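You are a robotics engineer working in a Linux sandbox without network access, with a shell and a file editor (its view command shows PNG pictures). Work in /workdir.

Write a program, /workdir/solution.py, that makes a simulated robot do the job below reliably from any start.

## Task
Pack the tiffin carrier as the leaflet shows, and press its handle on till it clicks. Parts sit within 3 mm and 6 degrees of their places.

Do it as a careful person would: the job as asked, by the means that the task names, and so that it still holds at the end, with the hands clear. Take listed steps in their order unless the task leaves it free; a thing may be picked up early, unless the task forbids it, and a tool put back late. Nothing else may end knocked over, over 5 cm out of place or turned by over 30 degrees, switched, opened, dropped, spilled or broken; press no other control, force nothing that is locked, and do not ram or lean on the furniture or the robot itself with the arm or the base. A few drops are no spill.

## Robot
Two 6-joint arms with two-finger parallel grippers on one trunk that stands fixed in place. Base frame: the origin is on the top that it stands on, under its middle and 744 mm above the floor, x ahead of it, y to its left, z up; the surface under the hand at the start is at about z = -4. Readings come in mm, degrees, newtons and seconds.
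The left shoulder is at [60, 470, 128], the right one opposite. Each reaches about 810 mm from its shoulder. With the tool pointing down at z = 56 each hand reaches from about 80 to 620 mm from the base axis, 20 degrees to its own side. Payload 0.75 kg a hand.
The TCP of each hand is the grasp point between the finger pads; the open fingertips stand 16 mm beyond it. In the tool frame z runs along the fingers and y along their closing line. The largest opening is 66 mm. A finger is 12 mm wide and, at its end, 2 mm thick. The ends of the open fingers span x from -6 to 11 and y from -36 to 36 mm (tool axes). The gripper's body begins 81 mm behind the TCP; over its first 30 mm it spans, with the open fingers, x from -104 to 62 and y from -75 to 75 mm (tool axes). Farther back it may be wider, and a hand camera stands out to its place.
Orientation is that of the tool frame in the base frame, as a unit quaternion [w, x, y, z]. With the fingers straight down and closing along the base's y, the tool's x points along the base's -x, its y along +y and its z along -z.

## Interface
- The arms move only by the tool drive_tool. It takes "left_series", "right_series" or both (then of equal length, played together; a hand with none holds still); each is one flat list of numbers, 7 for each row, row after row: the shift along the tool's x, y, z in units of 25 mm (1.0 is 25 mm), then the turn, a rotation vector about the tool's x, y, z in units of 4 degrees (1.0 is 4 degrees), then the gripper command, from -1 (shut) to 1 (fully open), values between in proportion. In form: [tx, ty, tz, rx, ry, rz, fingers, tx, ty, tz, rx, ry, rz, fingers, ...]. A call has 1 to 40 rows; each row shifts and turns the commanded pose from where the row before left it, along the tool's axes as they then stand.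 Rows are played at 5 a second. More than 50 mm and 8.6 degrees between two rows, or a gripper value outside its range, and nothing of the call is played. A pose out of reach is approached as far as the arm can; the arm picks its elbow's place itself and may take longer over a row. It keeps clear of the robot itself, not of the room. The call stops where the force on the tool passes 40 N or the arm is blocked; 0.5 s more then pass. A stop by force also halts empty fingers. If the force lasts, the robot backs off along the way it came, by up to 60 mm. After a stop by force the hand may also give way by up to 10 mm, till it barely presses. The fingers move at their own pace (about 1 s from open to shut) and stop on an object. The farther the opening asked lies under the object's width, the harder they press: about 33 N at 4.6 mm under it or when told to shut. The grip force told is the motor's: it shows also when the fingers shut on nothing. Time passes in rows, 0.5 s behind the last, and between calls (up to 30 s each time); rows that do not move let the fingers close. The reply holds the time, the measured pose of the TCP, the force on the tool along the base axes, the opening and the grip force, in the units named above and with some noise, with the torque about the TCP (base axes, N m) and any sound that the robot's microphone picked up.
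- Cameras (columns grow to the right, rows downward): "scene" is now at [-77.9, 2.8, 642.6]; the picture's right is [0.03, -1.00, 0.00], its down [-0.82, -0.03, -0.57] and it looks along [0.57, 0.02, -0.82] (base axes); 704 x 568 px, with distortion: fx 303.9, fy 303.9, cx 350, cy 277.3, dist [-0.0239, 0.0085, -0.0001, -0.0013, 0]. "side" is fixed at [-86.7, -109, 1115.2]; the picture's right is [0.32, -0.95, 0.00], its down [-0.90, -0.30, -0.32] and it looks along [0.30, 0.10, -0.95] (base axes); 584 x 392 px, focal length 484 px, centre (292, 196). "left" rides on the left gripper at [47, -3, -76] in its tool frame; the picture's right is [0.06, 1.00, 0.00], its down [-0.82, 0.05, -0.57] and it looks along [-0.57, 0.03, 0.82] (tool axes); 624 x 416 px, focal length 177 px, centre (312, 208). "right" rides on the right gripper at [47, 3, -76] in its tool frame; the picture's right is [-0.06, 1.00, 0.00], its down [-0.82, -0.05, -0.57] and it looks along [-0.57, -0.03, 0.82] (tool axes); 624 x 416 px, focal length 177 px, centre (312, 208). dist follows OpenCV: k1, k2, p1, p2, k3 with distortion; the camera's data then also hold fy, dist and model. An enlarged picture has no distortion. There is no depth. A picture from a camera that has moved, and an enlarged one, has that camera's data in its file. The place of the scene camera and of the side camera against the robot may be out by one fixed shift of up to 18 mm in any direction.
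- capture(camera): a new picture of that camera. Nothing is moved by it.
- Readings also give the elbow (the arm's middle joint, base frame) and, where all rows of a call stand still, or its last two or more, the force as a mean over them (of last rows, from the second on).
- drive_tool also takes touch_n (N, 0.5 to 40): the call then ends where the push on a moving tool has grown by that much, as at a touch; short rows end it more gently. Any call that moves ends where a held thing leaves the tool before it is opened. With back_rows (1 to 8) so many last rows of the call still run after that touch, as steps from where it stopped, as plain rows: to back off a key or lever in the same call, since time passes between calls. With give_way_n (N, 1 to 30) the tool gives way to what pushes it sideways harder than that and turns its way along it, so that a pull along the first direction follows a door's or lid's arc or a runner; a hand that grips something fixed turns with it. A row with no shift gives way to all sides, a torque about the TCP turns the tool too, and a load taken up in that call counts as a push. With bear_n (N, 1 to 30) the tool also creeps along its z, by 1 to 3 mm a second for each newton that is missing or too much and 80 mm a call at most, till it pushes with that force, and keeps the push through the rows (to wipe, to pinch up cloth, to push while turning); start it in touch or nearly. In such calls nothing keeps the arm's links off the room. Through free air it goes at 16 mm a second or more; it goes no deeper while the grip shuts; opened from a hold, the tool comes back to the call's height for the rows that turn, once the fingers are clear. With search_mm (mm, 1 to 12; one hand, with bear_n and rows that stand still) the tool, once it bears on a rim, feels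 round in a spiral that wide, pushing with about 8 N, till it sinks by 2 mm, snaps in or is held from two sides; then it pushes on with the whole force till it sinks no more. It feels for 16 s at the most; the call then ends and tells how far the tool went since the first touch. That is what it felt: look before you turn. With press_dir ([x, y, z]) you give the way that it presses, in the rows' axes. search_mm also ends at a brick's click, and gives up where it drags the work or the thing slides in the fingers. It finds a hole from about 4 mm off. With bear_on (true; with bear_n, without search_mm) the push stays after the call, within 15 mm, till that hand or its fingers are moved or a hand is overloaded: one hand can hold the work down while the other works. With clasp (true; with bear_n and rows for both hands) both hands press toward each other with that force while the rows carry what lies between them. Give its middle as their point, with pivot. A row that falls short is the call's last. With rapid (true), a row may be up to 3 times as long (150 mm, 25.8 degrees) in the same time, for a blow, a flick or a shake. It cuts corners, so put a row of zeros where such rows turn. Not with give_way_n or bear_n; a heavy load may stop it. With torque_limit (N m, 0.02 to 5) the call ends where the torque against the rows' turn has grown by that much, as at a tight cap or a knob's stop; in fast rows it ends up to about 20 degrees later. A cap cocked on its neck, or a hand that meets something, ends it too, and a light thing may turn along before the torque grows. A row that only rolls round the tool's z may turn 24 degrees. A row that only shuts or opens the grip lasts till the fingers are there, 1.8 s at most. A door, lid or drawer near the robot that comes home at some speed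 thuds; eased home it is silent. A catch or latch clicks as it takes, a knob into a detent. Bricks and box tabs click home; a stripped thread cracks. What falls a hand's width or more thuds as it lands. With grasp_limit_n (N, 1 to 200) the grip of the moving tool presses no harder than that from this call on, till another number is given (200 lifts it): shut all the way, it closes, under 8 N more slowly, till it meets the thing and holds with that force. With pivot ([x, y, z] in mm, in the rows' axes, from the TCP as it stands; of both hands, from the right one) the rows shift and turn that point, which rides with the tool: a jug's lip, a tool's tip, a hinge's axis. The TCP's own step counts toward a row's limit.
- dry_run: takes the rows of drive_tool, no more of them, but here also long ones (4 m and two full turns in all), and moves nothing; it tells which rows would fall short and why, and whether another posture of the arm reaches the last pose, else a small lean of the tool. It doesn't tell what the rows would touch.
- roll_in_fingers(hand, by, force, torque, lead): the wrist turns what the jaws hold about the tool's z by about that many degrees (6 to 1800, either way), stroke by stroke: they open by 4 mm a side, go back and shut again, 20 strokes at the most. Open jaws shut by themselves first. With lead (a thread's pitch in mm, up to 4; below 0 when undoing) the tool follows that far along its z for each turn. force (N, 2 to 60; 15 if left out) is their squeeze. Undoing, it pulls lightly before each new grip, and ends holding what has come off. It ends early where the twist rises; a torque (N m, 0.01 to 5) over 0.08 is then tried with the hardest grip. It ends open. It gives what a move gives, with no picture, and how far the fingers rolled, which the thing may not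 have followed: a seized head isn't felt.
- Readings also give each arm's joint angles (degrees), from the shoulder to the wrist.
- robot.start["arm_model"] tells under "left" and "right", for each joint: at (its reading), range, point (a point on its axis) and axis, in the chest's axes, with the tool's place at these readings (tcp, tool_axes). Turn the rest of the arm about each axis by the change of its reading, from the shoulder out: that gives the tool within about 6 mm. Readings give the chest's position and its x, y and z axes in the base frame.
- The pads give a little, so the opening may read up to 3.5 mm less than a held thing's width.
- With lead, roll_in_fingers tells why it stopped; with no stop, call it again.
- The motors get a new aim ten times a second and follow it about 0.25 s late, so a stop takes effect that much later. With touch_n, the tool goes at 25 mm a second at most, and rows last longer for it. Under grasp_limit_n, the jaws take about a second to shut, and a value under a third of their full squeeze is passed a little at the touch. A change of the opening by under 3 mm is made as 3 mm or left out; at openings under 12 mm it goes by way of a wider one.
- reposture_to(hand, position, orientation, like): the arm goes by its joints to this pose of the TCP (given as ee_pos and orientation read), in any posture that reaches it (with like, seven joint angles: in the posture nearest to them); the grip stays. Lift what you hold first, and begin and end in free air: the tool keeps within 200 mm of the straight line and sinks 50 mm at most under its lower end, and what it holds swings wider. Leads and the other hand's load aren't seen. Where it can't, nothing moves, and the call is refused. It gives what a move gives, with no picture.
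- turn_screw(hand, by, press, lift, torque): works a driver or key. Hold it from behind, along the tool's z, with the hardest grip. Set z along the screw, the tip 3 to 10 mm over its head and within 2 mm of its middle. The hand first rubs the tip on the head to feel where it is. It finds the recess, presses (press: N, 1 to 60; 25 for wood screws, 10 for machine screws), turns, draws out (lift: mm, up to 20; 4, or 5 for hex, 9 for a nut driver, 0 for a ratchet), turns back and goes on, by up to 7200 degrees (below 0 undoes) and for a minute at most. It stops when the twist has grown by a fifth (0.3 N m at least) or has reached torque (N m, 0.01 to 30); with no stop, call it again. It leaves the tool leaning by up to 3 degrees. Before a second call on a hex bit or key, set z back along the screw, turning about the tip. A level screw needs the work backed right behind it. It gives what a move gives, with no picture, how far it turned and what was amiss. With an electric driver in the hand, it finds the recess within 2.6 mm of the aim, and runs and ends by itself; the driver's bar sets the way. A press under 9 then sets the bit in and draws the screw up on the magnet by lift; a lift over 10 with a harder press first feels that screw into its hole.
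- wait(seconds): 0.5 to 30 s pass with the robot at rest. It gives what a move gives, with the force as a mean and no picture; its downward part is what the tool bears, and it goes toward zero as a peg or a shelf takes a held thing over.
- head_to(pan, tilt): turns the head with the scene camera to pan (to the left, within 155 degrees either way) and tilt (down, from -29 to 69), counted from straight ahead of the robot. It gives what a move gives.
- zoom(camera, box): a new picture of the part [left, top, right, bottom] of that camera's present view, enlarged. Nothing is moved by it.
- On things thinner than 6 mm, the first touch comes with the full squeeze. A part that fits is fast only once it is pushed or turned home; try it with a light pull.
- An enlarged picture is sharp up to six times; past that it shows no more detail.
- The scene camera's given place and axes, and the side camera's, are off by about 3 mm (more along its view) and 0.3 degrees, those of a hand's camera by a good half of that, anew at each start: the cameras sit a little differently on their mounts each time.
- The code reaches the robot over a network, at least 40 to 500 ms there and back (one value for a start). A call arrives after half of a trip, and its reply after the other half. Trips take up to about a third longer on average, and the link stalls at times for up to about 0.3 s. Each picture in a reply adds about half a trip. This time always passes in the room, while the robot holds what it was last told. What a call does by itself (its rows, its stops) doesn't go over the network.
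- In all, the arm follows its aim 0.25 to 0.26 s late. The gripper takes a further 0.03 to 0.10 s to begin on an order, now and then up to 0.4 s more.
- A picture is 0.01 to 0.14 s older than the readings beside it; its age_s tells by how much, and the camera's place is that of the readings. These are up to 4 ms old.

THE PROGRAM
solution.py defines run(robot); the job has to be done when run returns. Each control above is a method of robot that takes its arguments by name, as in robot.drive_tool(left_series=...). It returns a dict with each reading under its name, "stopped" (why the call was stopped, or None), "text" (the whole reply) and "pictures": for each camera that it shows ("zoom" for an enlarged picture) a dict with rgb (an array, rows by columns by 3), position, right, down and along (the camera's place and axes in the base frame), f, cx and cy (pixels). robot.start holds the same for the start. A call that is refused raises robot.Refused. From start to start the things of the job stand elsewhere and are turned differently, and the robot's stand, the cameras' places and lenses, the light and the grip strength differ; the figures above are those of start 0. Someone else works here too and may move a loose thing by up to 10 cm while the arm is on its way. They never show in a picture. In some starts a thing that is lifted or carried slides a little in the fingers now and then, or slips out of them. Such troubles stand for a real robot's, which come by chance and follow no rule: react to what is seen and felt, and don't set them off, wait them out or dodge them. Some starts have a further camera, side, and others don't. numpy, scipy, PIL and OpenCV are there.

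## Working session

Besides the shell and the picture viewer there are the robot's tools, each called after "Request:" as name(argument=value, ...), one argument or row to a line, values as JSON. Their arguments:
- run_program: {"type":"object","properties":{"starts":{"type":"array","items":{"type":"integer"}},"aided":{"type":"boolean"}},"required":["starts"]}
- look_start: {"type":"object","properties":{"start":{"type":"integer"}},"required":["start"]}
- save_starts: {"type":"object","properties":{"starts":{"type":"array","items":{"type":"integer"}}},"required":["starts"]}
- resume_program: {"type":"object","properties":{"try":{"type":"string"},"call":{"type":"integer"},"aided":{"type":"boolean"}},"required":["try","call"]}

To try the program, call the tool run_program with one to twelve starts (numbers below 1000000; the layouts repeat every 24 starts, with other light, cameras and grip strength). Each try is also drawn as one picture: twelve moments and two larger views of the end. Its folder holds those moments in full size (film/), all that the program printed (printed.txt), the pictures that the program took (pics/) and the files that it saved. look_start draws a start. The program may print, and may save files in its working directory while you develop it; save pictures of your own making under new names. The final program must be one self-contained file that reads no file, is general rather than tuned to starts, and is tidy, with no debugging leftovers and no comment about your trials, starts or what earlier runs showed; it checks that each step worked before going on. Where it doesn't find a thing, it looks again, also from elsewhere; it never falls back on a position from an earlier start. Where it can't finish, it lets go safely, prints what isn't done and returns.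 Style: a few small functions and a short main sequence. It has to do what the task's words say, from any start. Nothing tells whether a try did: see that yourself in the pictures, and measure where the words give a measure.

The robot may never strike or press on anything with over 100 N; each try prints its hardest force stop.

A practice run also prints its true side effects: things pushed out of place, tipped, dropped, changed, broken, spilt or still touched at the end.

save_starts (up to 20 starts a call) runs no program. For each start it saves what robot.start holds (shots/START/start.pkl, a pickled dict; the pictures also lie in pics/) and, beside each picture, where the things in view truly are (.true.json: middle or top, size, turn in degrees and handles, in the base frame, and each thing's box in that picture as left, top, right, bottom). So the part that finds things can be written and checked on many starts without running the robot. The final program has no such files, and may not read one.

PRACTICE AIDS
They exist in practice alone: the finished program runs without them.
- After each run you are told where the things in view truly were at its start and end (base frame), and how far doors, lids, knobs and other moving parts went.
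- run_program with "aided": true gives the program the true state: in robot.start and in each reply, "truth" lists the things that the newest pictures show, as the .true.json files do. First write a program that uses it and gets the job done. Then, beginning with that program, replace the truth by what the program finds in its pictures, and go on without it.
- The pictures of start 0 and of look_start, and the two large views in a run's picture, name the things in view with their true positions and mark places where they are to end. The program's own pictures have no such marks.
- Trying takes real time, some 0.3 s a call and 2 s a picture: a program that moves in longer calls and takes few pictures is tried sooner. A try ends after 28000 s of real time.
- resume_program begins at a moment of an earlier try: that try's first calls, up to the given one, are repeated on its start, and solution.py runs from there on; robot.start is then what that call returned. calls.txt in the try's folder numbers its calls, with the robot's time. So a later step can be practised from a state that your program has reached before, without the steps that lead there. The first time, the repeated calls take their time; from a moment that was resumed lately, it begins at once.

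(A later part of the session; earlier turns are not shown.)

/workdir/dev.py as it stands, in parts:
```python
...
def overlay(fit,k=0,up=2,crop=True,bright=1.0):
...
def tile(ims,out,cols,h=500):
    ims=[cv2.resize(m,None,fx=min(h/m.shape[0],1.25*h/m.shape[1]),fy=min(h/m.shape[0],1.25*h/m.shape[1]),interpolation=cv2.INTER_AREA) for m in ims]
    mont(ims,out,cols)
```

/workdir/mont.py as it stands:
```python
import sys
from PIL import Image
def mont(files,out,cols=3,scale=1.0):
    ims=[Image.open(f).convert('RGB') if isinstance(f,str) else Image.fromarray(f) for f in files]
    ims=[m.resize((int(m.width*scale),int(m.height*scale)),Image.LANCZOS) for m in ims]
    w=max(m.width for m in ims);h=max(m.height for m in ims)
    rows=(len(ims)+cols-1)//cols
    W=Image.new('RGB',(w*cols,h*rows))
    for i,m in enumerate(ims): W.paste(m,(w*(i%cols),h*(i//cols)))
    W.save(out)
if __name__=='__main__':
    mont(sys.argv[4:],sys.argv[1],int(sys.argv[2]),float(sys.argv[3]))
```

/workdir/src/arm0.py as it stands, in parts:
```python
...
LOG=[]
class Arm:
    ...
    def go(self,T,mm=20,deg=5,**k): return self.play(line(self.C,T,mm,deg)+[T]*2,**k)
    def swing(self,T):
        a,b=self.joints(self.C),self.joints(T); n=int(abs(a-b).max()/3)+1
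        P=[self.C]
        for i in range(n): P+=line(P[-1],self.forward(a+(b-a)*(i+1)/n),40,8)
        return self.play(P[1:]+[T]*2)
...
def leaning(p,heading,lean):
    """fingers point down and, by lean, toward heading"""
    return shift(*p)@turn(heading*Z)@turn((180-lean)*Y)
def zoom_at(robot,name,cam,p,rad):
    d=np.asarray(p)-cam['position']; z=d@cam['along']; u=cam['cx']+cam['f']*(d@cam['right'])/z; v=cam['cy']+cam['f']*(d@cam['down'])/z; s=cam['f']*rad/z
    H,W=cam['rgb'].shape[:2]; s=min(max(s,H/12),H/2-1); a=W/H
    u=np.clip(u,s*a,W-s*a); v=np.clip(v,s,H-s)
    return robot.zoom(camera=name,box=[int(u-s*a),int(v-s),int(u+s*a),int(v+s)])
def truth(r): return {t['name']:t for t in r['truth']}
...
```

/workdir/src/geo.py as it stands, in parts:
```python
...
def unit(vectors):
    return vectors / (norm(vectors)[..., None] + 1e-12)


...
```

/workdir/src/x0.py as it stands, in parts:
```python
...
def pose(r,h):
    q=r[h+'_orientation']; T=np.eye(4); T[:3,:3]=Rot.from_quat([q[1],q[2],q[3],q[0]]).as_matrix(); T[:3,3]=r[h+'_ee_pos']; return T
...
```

Request:
run_program(
  starts=[0,4,5,7,13,14,15,18,22,23,30,11],
  aided=true,
)

```text
start 0: the program ran to its end; ended at 16 s after 19 calls; force stops 0; side effects: none; picture: runs/007_start0/film.png
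truly, at the start (base frame, mm): tiffin frame middle [347.0, -1.0, 126.0], turned -82.0 degrees; yellow tiffin pot middle [354.0, -459.0, 34.0], turned -93.0 degrees; green tiffin pot middle [392.0, 206.0, 34.0], turned -101.0 degrees; blue tiffin pot middle [401.0, -217.0, 34.0], turned -63.0 degrees; pink tiffin pot middle [258.0, 397.0, 34.0], turned -45.0 degrees; chilli sauce cup middle [382.0, 339.0, 23.0], turned 81.0 degrees; tiffin lid middle [253.0, -266.0, 24.0], turned -154.0 degrees; carrying handle middle [236.0, 216.0, 34.0], turned -11.0 degrees; tiffin parts board middle [321.0, 286.0, 1.0], turned -101.0 degrees; tiffin leaflet middle [590.0, 5.0, 128.0], turned -88.0 degrees; tiffin parts board middle [353.0, -309.0, 1.0], turned -63.0 degrees
truly, at the end (base frame, mm): tiffin frame middle [347.0, -1.0, 126.0], turned -82.0 degrees; yellow tiffin pot middle [354.0, -459.0, 34.0], turned -93.0 degrees; green tiffin pot middle [392.0, 206.0, 34.0], turned -101.0 degrees; blue tiffin pot middle [401.0, -217.0, 34.0], turned -63.0 degrees; pink tiffin pot middle [258.0, 397.0, 34.0], turned -45.0 degrees; chilli sauce cup middle [382.0, 339.0, 23.0], turned 81.0 degrees; tiffin lid middle [253.0, -266.0, 24.0], turned -154.0 degrees; carrying handle middle [236.0, 216.0, 34.0], turned -11.0 degrees; tiffin parts board middle [353.0, -309.0, 1.0], turned -63.0 degrees; tiffin parts board middle [321.0, 286.0, 1.0], turned -101.0 degrees

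start 4: the program ran to its end; ended at 21 s after 19 calls; force stops 0; side effects: none; picture: runs/007_start4/film.png
truly, at the start (base frame, mm): tiffin frame middle [368.0, -76.0, 121.0], turned -96.0 degrees; yellow tiffin pot middle [278.0, -471.0, 29.0], turned 35.0 degrees; green tiffin pot middle [395.0, 139.0, 29.0], turned -95.0 degrees; blue tiffin pot middle [417.0, -280.0, 29.0], turned -75.0 degrees; pink tiffin pot middle [273.0, 331.0, 29.0], turned -24.0 degrees; chilli sauce cup middle [402.0, 324.0, 17.0], turned -170.0 degrees; tiffin lid middle [171.0, -279.0, 18.0], turned -16.0 degrees; carrying handle middle [139.0, 22.0, 1.0], turned 89.0 degrees; tiffin parts board middle [316.0, 211.0, -5.0], turned -95.0 degrees; tiffin parts board middle [350.0, -359.0, -5.0], turned -75.0 degrees; tiffin leaflet middle [598.0, -84.0, 123.0], turned -88.0 degrees
truly, at the end (base frame, mm): tiffin frame middle [368.0, -76.0, 121.0], turned -96.0 degrees; yellow tiffin pot middle [278.0, -471.0, 29.0], turned 35.0 degrees; green tiffin pot middle [395.0, 139.0, 29.0], turned -95.0 degrees; blue tiffin pot middle [417.0, -280.0, 29.0], turned -75.0 degrees; pink tiffin pot middle [273.0, 331.0, 29.0], turned -24.0 degrees; chilli sauce cup middle [402.0, 324.0, 17.0], turned -170.0 degrees; tiffin lid middle [171.0, -279.0, 18.0], turned -16.0 degrees; carrying handle middle [139.0, 22.0, 1.0], turned 89.0 degrees; tiffin parts board middle [350.0, -359.0, -5.0], turned -75.0 degrees; tiffin parts board middle [316.0, 211.0, -5.0], turned -95.0 degrees

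start 5: the program ran to its end; ended at 17 s after 19 calls; force stops 0; side effects: none; picture: runs/007_start5/film.png
truly, at the start (base frame, mm): tiffin frame middle [371.0, -80.0, 126.0], turned -91.0 degrees; yellow tiffin pot middle [248.0, -477.0, 34.0], turned -65.0 degrees; green tiffin pot middle [451.0, 145.0, 34.0], turned -104.0 degrees; blue tiffin pot middle [410.0, -371.0, 34.0], turned 140.0 degrees; pink tiffin pot middle [535.0, 317.0, 34.0], turned -89.0 degrees; chilli sauce cup middle [490.0, 2.0, 12.0], turned -87.0 degrees; tiffin lid middle [200.0, -252.0, 23.0], turned 13.0 degrees; carrying handle middle [296.0, 163.0, 34.0], turned -14.0 degrees; tiffin parts board middle [384.0, 228.0, 0.0], turned -104.0 degrees; tiffin leaflet middle [621.0, -85.0, 128.0], turned -91.0 degrees; tiffin parts board middle [351.0, -348.0, 0.0], turned -80.0 degrees
truly, at the end (base frame, mm): tiffin frame middle [371.0, -80.0, 126.0], turned -91.0 degrees; yellow tiffin pot middle [248.0, -477.0, 34.0], turned -65.0 degrees; green tiffin pot middle [451.0, 145.0, 34.0], turned -104.0 degrees; blue tiffin pot middle [410.0, -371.0, 34.0], turned 140.0 degrees; pink tiffin pot middle [535.0, 317.0, 34.0], turned -89.0 degrees; chilli sauce cup middle [490.0, 2.0, 12.0], turned -87.0 degrees; tiffin lid middle [200.0, -252.0, 23.0], turned 13.0 degrees; carrying handle middle [296.0, 163.0, 34.0], turned -14.0 degrees; tiffin parts board middle [351.0, -348.0, 0.0], turned -80.0 degrees; tiffin parts board middle [384.0, 228.0, 0.0], turned -104.0 degrees

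start 7: the program ran to its end; ended at 20 s after 19 calls; force stops 0; side effects: none; picture: runs/007_start7/film.png
truly, at the start (base frame, mm): tiffin frame middle [393.0, 67.0, 123.0], turned -73.0 degrees; yellow tiffin pot middle [274.0, -378.0, 31.0], turned -98.0 degrees; green tiffin pot middle [391.0, 307.0, 31.0], turned -105.0 degrees; blue tiffin pot middle [469.0, -260.0, 31.0], turned -136.0 degrees; pink tiffin pot middle [234.0, 530.0, 31.0], turned -140.0 degrees; chilli sauce cup middle [388.0, 467.0, 19.0], turned -50.0 degrees; tiffin lid middle [202.0, -150.0, 20.0], turned -95.0 degrees; carrying handle middle [236.0, 328.0, 31.0], turned -15.0 degrees; tiffin parts board middle [326.0, 392.0, -3.0], turned -105.0 degrees; tiffin parts board middle [377.0, -209.0, -3.0], turned -72.0 degrees; tiffin leaflet middle [601.0, 132.0, 125.0], turned -83.0 degrees
truly, at the end (base frame, mm): tiffin frame middle [393.0, 67.0, 123.0], turned -73.0 degrees; yellow tiffin pot middle [274.0, -378.0, 31.0], turned -98.0 degrees; green tiffin pot middle [391.0, 307.0, 31.0], turned -105.0 degrees; blue tiffin pot middle [469.0, -260.0, 31.0], turned -136.0 degrees; pink tiffin pot middle [234.0, 530.0, 31.0], turned -140.0 degrees; chilli sauce cup middle [388.0, 467.0, 19.0], turned -50.0 degrees; tiffin lid middle [202.0, -150.0, 20.0], turned -95.0 degrees; carrying handle middle [236.0, 328.0, 31.0], turned -15.0 degrees; tiffin parts board middle [326.0, 392.0, -3.0], turned -105.0 degrees; tiffin parts board middle [377.0, -209.0, -3.0], turned -72.0 degrees

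start 13: the program ran to its end; ended at 16 s after 19 calls; force stops 0; side effects: none; picture: runs/007_start13/film.png
truly, at the start (base frame, mm): tiffin frame middle [402.0, -83.0, 122.0], turned -93.0 degrees; yellow tiffin pot middle [260.0, -521.0, 30.0], turned 133.0 degrees; green tiffin pot middle [419.0, 140.0, 30.0], turned -103.0 degrees; blue tiffin pot middle [445.0, -352.0, 30.0], turned 7.0 degrees; pink tiffin pot middle [265.0, 334.0, 30.0], turned 102.0 degrees; chilli sauce cup middle [446.0, 282.0, 19.0], turned 32.0 degrees; tiffin lid middle [125.0, -294.0, 16.0], turned -91.0 degrees; carrying handle middle [264.0, 156.0, 30.0], turned -13.0 degrees; tiffin parts board middle [351.0, 223.0, -3.0], turned -103.0 degrees; tiffin parts board middle [341.0, -370.0, -3.0], turned -76.0 degrees; tiffin leaflet middle [614.0, -53.0, 124.0], turned -90.0 degrees
truly, at the end (base frame, mm): tiffin frame middle [402.0, -83.0, 122.0], turned -93.0 degrees; yellow tiffin pot middle [260.0, -521.0, 30.0], turned 133.0 degrees; green tiffin pot middle [419.0, 140.0, 30.0], turned -103.0 degrees; blue tiffin pot middle [445.0, -352.0, 30.0], turned 7.0 degrees; pink tiffin pot middle [265.0, 334.0, 30.0], turned 102.0 degrees; chilli sauce cup middle [446.0, 282.0, 19.0], turned 32.0 degrees; tiffin lid middle [125.0, -294.0, 16.0], turned -91.0 degrees; carrying handle middle [264.0, 156.0, 30.0], turned -13.0 degrees; tiffin parts board middle [341.0, -370.0, -3.0], turned -76.0 degrees; tiffin parts board middle [351.0, 223.0, -3.0], turned -103.0 degrees

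start 14: the program ran to its end; ended at 17 s after 19 calls; force stops 0; side effects: none; picture: runs/007_start14/film.png
truly, at the start (base frame, mm): tiffin frame middle [384.0, -10.0, 123.0], turned -103.0 degrees; yellow tiffin pot middle [312.0, -366.0, 31.0], turned 176.0 degrees; green tiffin pot middle [464.0, 212.0, 31.0], turned -107.0 degrees; blue tiffin pot middle [340.0, -190.0, 31.0], turned 65.0 degrees; pink tiffin pot middle [306.0, 424.0, 31.0], turned -3.0 degrees; chilli sauce cup middle [555.0, 340.0, 20.0], turned -47.0 degrees; tiffin lid middle [178.0, -190.0, 21.0], turned -34.0 degrees; carrying handle middle [310.0, 238.0, 31.0], turned -17.0 degrees; tiffin parts board middle [318.0, -251.0, -2.0], turned -96.0 degrees; tiffin parts board middle [402.0, 299.0, -2.0], turned -107.0 degrees; tiffin leaflet middle [639.0, 5.0, 125.0], turned -95.0 degrees
truly, at the end (base frame, mm): tiffin frame middle [384.0, -10.0, 123.0], turned -103.0 degrees; yellow tiffin pot middle [312.0, -366.0, 31.0], turned 176.0 degrees; green tiffin pot middle [464.0, 212.0, 31.0], turned -107.0 degrees; blue tiffin pot middle [340.0, -190.0, 31.0], turned 65.0 degrees; pink tiffin pot middle [306.0, 424.0, 31.0], turned -3.0 degrees; chilli sauce cup middle [555.0, 340.0, 20.0], turned -47.0 degrees; tiffin lid middle [178.0, -190.0, 21.0], turned -34.0 degrees; carrying handle middle [310.0, 238.0, 31.0], turned -17.0 degrees; tiffin parts board middle [402.0, 299.0, -2.0], turned -107.0 degrees; tiffin parts board middle [318.0, -251.0, -2.0], turned -96.0 degrees

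start 15: the program ran to its end; ended at 12 s after 19 calls; force stops 0; side effects: none; picture: runs/007_start15/film.png
truly, at the start (base frame, mm): tiffin frame middle [357.0, 86.0, 126.0], turned -87.0 degrees; yellow tiffin pot middle [242.0, -332.0, 34.0], turned 167.0 degrees; green tiffin pot middle [404.0, 327.0, 34.0], turned -92.0 degrees; blue tiffin pot middle [342.0, -85.0, 34.0], turned -63.0 degrees; pink tiffin pot middle [302.0, 486.0, 34.0], turned 169.0 degrees; chilli sauce cup middle [417.0, 431.0, 23.0], turned -88.0 degrees; tiffin lid middle [196.0, -121.0, 24.0], turned -169.0 degrees; carrying handle middle [248.0, 313.0, 34.0], turned -2.0 degrees; tiffin parts board middle [322.0, 395.0, 1.0], turned -92.0 degrees; tiffin parts board middle [335.0, -196.0, 1.0], turned -68.0 degrees
truly, at the end (base frame, mm): tiffin frame middle [357.0, 86.0, 126.0], turned -87.0 degrees; yellow tiffin pot middle [242.0, -332.0, 34.0], turned 167.0 degrees; green tiffin pot middle [404.0, 327.0, 34.0], turned -92.0 degrees; blue tiffin pot middle [342.0, -85.0, 34.0], turned -63.0 degrees; pink tiffin pot middle [302.0, 486.0, 34.0], turned 169.0 degrees; chilli sauce cup middle [417.0, 431.0, 23.0], turned -88.0 degrees; tiffin lid middle [196.0, -121.0, 24.0], turned -169.0 degrees; carrying handle middle [248.0, 313.0, 34.0], turned -2.0 degrees; tiffin parts board middle [322.0, 395.0, 1.0], turned -92.0 degrees; tiffin parts board middle [335.0, -196.0, 1.0], turned -68.0 degrees

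start 18: the program ran to its end; ended at 22 s after 19 calls; force stops 0; side effects: none; picture: runs/007_start18/film.png
truly, at the start (base frame, mm): tiffin frame middle [409.0, -67.0, 127.0], turned -80.0 degrees; yellow tiffin pot middle [411.0, -481.0, 35.0], turned 168.0 degrees; green tiffin pot middle [417.0, 157.0, 35.0], turned -111.0 degrees; blue tiffin pot middle [440.0, -287.0, 35.0], turned -68.0 degrees; pink tiffin pot middle [298.0, 358.0, 35.0], turned 41.0 degrees; chilli sauce cup middle [432.0, 279.0, 24.0], turned 32.0 degrees; tiffin lid middle [195.0, -303.0, 25.0], turned -44.0 degrees; carrying handle middle [266.0, 195.0, 35.0], turned -21.0 degrees; tiffin parts board middle [362.0, 248.0, 2.0], turned -111.0 degrees; tiffin leaflet middle [621.0, -62.0, 129.0], turned -93.0 degrees; tiffin parts board middle [384.0, -375.0, 2.0], turned -68.0 degrees
truly, at the end (base frame, mm): tiffin frame middle [409.0, -67.0, 127.0], turned -80.0 degrees; yellow tiffin pot middle [411.0, -481.0, 35.0], turned 168.0 degrees; green tiffin pot middle [417.0, 157.0, 35.0], turned -111.0 degrees; blue tiffin pot middle [440.0, -287.0, 35.0], turned -68.0 degrees; pink tiffin pot middle [298.0, 358.0, 35.0], turned 41.0 degrees; chilli sauce cup middle [432.0, 279.0, 24.0], turned 32.0 degrees; tiffin lid middle [195.0, -303.0, 25.0], turned -44.0 degrees; carrying handle middle [266.0, 195.0, 35.0], turned -21.0 degrees; tiffin parts board middle [384.0, -375.0, 2.0], turned -68.0 degrees; tiffin parts board middle [362.0, 248.0, 2.0], turned -111.0 degrees

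start 22: the program ran to its end; ended at 20 s after 19 calls; force stops 0; side effects: none; picture: runs/007_start22/film.png
truly, at the start (base frame, mm): tiffin frame middle [406.0, 16.0, 122.0], turned -100.0 degrees; yellow tiffin pot middle [338.0, -335.0, 30.0], turned 152.0 degrees; green tiffin pot middle [436.0, 217.0, 30.0], turned -113.0 degrees; blue tiffin pot middle [393.0, -159.0, 30.0], turned -89.0 degrees; pink tiffin pot middle [282.0, 433.0, 30.0], turned -49.0 degrees; chilli sauce cup middle [503.0, 388.0, 19.0], turned -18.0 degrees; tiffin lid middle [144.0, -113.0, 19.0], turned 179.0 degrees; carrying handle middle [183.0, 251.0, 8.0], turned 79.0 degrees; tiffin parts board middle [382.0, 310.0, -3.0], turned -113.0 degrees; tiffin parts board middle [309.0, -221.0, -3.0], turned -89.0 degrees; tiffin leaflet middle [626.0, -27.0, 124.0], turned -97.0 degrees
truly, at the end (base frame, mm): tiffin frame middle [406.0, 16.0, 122.0], turned -100.0 degrees; yellow tiffin pot middle [338.0, -335.0, 30.0], turned 152.0 degrees; green tiffin pot middle [436.0, 217.0, 30.0], turned -113.0 degrees; blue tiffin pot middle [393.0, -159.0, 30.0], turned -89.0 degrees; pink tiffin pot middle [282.0, 433.0, 30.0], turned -49.0 degrees; chilli sauce cup middle [503.0, 388.0, 19.0], turned -18.0 degrees; tiffin lid middle [144.0, -113.0, 19.0], turned 179.0 degrees; carrying handle middle [183.0, 251.0, 8.0], turned 79.0 degrees; tiffin parts board middle [382.0, 310.0, -3.0], turned -113.0 degrees; tiffin parts board middle [309.0, -221.0, -3.0], turned -89.0 degrees

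start 23: the program ran to its end; ended at 12 s after 19 calls; force stops 0; side effects: none; picture: runs/007_start23/film.png
truly, at the start (base frame, mm): tiffin frame middle [372.0, -48.0, 127.0], turned -90.0 degrees; yellow tiffin pot middle [341.0, -440.0, 35.0], turned 12.0 degrees; green tiffin pot middle [420.0, 171.0, 35.0], turned -100.0 degrees; blue tiffin pot middle [401.0, -267.0, 35.0], turned -73.0 degrees; pink tiffin pot middle [176.0, 330.0, 32.0], turned -84.0 degrees; chilli sauce cup middle [491.0, 269.0, 24.0], turned -32.0 degrees; tiffin lid middle [221.0, -289.0, 25.0], turned -163.0 degrees; carrying handle middle [264.0, 179.0, 35.0], turned -10.0 degrees; tiffin parts board middle [348.0, 251.0, 2.0], turned -100.0 degrees; tiffin parts board middle [338.0, -350.0, 2.0], turned -73.0 degrees; tiffin leaflet middle [620.0, -12.0, 129.0], turned -90.0 degrees
truly, at the end (base frame, mm): tiffin frame middle [372.0, -48.0, 127.0], turned -90.0 degrees; yellow tiffin pot middle [341.0, -440.0, 35.0], turned 12.0 degrees; green tiffin pot middle [420.0, 171.0, 35.0], turned -100.0 degrees; blue tiffin pot middle [401.0, -267.0, 35.0], turned -73.0 degrees; pink tiffin pot middle [176.0, 330.0, 32.0], turned -84.0 degrees; chilli sauce cup middle [491.0, 269.0, 24.0], turned -32.0 degrees; tiffin lid middle [221.0, -289.0, 25.0], turned -163.0 degrees; carrying handle middle [264.0, 179.0, 35.0], turned -10.0 degrees; tiffin parts board middle [338.0, -350.0, 2.0], turned -73.0 degrees; tiffin parts board middle [348.0, 251.0, 2.0], turned -100.0 degrees

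start 30: the program ran to its end; ended at 17 s after 19 calls; force stops 0; side effects: none; picture: runs/007_start30/film.png
truly, at the start (base frame, mm): tiffin frame middle [371.0, -81.0, 123.0], turned -96.0 degrees; yellow tiffin pot middle [231.0, -505.0, 31.0], turned -122.0 degrees; green tiffin pot middle [426.0, 137.0, 31.0], turned -115.0 degrees; blue tiffin pot middle [385.0, -243.0, 31.0], turned -180.0 degrees; pink tiffin pot middle [421.0, 330.0, 31.0], turned 126.0 degrees; chilli sauce cup middle [531.0, 242.0, 20.0], turned -41.0 degrees; tiffin lid middle [190.0, -316.0, 21.0], turned -6.0 degrees; carrying handle middle [277.0, 185.0, 31.0], turned -25.0 degrees; tiffin parts board middle [376.0, 232.0, -2.0], turned -115.0 degrees; tiffin leaflet middle [622.0, -63.0, 125.0], turned -94.0 degrees; tiffin parts board middle [342.0, -371.0, -2.0], turned -84.0 degrees
truly, at the end (base frame, mm): tiffin frame middle [371.0, -81.0, 123.0], turned -96.0 degrees; yellow tiffin pot middle [231.0, -505.0, 31.0], turned -122.0 degrees; green tiffin pot middle [426.0, 137.0, 31.0], turned -115.0 degrees; blue tiffin pot middle [385.0, -243.0, 31.0], turned -180.0 degrees; pink tiffin pot middle [421.0, 330.0, 31.0], turned 126.0 degrees; chilli sauce cup middle [531.0, 242.0, 20.0], turned -41.0 degrees; tiffin lid middle [190.0, -316.0, 21.0], turned -6.0 degrees; carrying handle middle [277.0, 185.0, 31.0], turned -25.0 degrees; tiffin parts board middle [342.0, -371.0, -2.0], turned -84.0 degrees; tiffin parts board middle [376.0, 232.0, -2.0], turned -115.0 degrees

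start 11: the program ran to its end; ended at 17 s after 19 calls; force stops 0; side effects: none; picture: runs/007_start11/film.png
truly, at the start (base frame, mm): tiffin frame middle [355.0, -95.0, 122.0], turned -97.0 degrees; yellow tiffin pot middle [254.0, -498.0, 30.0], turned 49.0 degrees; green tiffin pot middle [401.0, 122.0, 30.0], turned -101.0 degrees; blue tiffin pot middle [392.0, -299.0, 30.0], turned -82.0 degrees; pink tiffin pot middle [238.0, 319.0, 30.0], turned 71.0 degrees; chilli sauce cup middle [398.0, 239.0, 18.0], turned -124.0 degrees; tiffin lid middle [220.0, -307.0, 19.0], turned 167.0 degrees; carrying handle middle [245.0, 131.0, 30.0], turned -11.0 degrees; tiffin parts board middle [329.0, 202.0, -4.0], turned -101.0 degrees; tiffin leaflet middle [589.0, -66.0, 124.0], turned -89.0 degrees; tiffin parts board middle [317.0, -371.0, -4.0], turned -82.0 degrees
truly, at the end (base frame, mm): tiffin frame middle [355.0, -95.0, 122.0], turned -97.0 degrees; yellow tiffin pot middle [254.0, -498.0, 30.0], turned 49.0 degrees; green tiffin pot middle [401.0, 122.0, 30.0], turned -101.0 degrees; blue tiffin pot middle [392.0, -299.0, 30.0], turned -82.0 degrees; pink tiffin pot middle [238.0, 319.0, 30.0], turned 71.0 degrees; chilli sauce cup middle [398.0, 239.0, 18.0], turned -124.0 degrees; tiffin lid middle [220.0, -307.0, 19.0], turned 167.0 degrees; carrying handle middle [245.0, 131.0, 30.0], turned -11.0 degrees; tiffin parts board middle [317.0, -371.0, -4.0], turned -82.0 degrees; tiffin parts board middle [329.0, 202.0, -4.0], turned -101.0 degrees
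```

```bash
cd /workdir
cat > solution.py <<'E'
import sys,pickle,json; sys.path.insert(0,'/workdir/src')
from arm0 import *
def run(robot):
    R,L=Arm(robot,'right'),Arm(robot,'left'); T=truth(robot.start); json.dump(robot.start['truth'],open('truth.json','w'))
    idx=[]
    def look(a,name,heading,lean,dist,rad,dz=0,both=False):
        c=np.array(T[name]['centre'])+[0,0,dz]
        P=leaning([0,0,0],heading,lean); d=P[:3,:3]@unit(np.array([-0.1,0,1]))
        P[:3,3]=c-d*dist-P[:3,:3]@[47,0,-76]
        hi=P.copy(); hi[2,3]=max(hi[2,3],150); up=a.C.copy(); up[2,3]=max(up[2,3],150)
        a.go(up); a.swing(hi); a.go(P)
        cam=robot.capture(camera=a.side)['pictures'][a.side]; zoom_at(robot,a.side,cam,c,rad); idx.append((name,a.side,a.pose.copy(),a.angles.copy()))
    look(L,'carrying handle',-20,5,200,85)
    look(L,'carrying handle',-90,55,210,70)
    look(L,'carrying handle',-20,50,210,70)
    look(L,'pink tiffin pot',0,0,200,80)
    look(L,'chilli sauce cup',-10,50,190,40)
    look(L,'green tiffin pot',-30,5,200,80)
    look(L,'green tiffin pot',-85,45,210,70)
    look(L,'green tiffin pot',-10,50,210,70)
    look(L,'tiffin frame',-35,55,240,70,-125)
    look(L,'tiffin frame',-35,60,290,170)
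    L.swing(leaning([330,470,300],0,0))
    look(R,'yellow tiffin pot',0,0,200,80)
    look(R,'tiffin lid',70,5,190,70)
    look(R,'tiffin lid',140,55,200,60)
    look(R,'blue tiffin pot',100,45,210,70)
    look(R,'blue tiffin pot',20,50,210,70)
    look(R,'tiffin frame',20,35,240,70,-125)
    look(R,'tiffin frame',20,60,290,170)
    look(R,'tiffin frame',70,55,290,170)
    pickle.dump((idx,LOG),open('log.pkl','wb'))
E
```

```text
(no output)
```

Request:
run_program(
  starts=[1],
  aided=true,
)

```text
start 1: the program ran to its end; ended at 196 s after 97 calls; force stops 0; side effects: none; picture: runs/008_start1/film.png
truly, at the start (base frame, mm): tiffin frame middle [380.0, 15.0, 124.0], turned -91.0 degrees; yellow tiffin pot middle [272.0, -433.0, 32.0], turned 4.0 degrees; green tiffin pot middle [414.0, 226.0, 32.0], turned -95.0 degrees; blue tiffin pot middle [357.0, -154.0, 32.0], turned -74.0 degrees; pink tiffin pot middle [226.0, 434.0, 32.0], turned 65.0 degrees; chilli sauce cup middle [431.0, 391.0, 20.0], turned -52.0 degrees; tiffin lid middle [165.0, -149.0, 18.0], turned -111.0 degrees; carrying handle middle [258.0, 221.0, 32.0], turned -5.0 degrees; tiffin parts board middle [363.0, -261.0, -2.0], turned -72.0 degrees; tiffin parts board middle [336.0, 299.0, -2.0], turned -95.0 degrees; tiffin leaflet middle [604.0, 38.0, 126.0], turned -86.0 degrees
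truly, at the end (base frame, mm): tiffin frame middle [380.0, 15.0, 124.0], turned -91.0 degrees; yellow tiffin pot middle [272.0, -433.0, 32.0], turned 4.0 degrees; green tiffin pot middle [414.0, 226.0, 32.0], turned -95.0 degrees; blue tiffin pot middle [357.0, -154.0, 32.0], turned -74.0 degrees; pink tiffin pot middle [226.0, 434.0, 32.0], turned 65.0 degrees; chilli sauce cup middle [431.0, 391.0, 20.0], turned -52.0 degrees; tiffin lid middle [165.0, -149.0, 18.0], turned -111.0 degrees; carrying handle middle [258.0, 221.0, 32.0], turned -5.0 degrees; tiffin parts board middle [363.0, -261.0, -2.0], turned -72.0 degrees; tiffin parts board middle [336.0, 299.0, -2.0], turned -95.0 degrees; tiffin leaflet middle [604.0, 38.0, 126.0], turned -86.0 degrees
```

```bash
cd /workdir; f=(runs/008_start1/pics/*zoom.png); python3 mont.py pics/m.png 3 0.95 ${f[0]} ${f[1]} ${f[3]} ${f[4]} ${f[6]} ${f[8]} ${f[9]} ${f[12]} ${f[16]}
```

```text
(no output)
```

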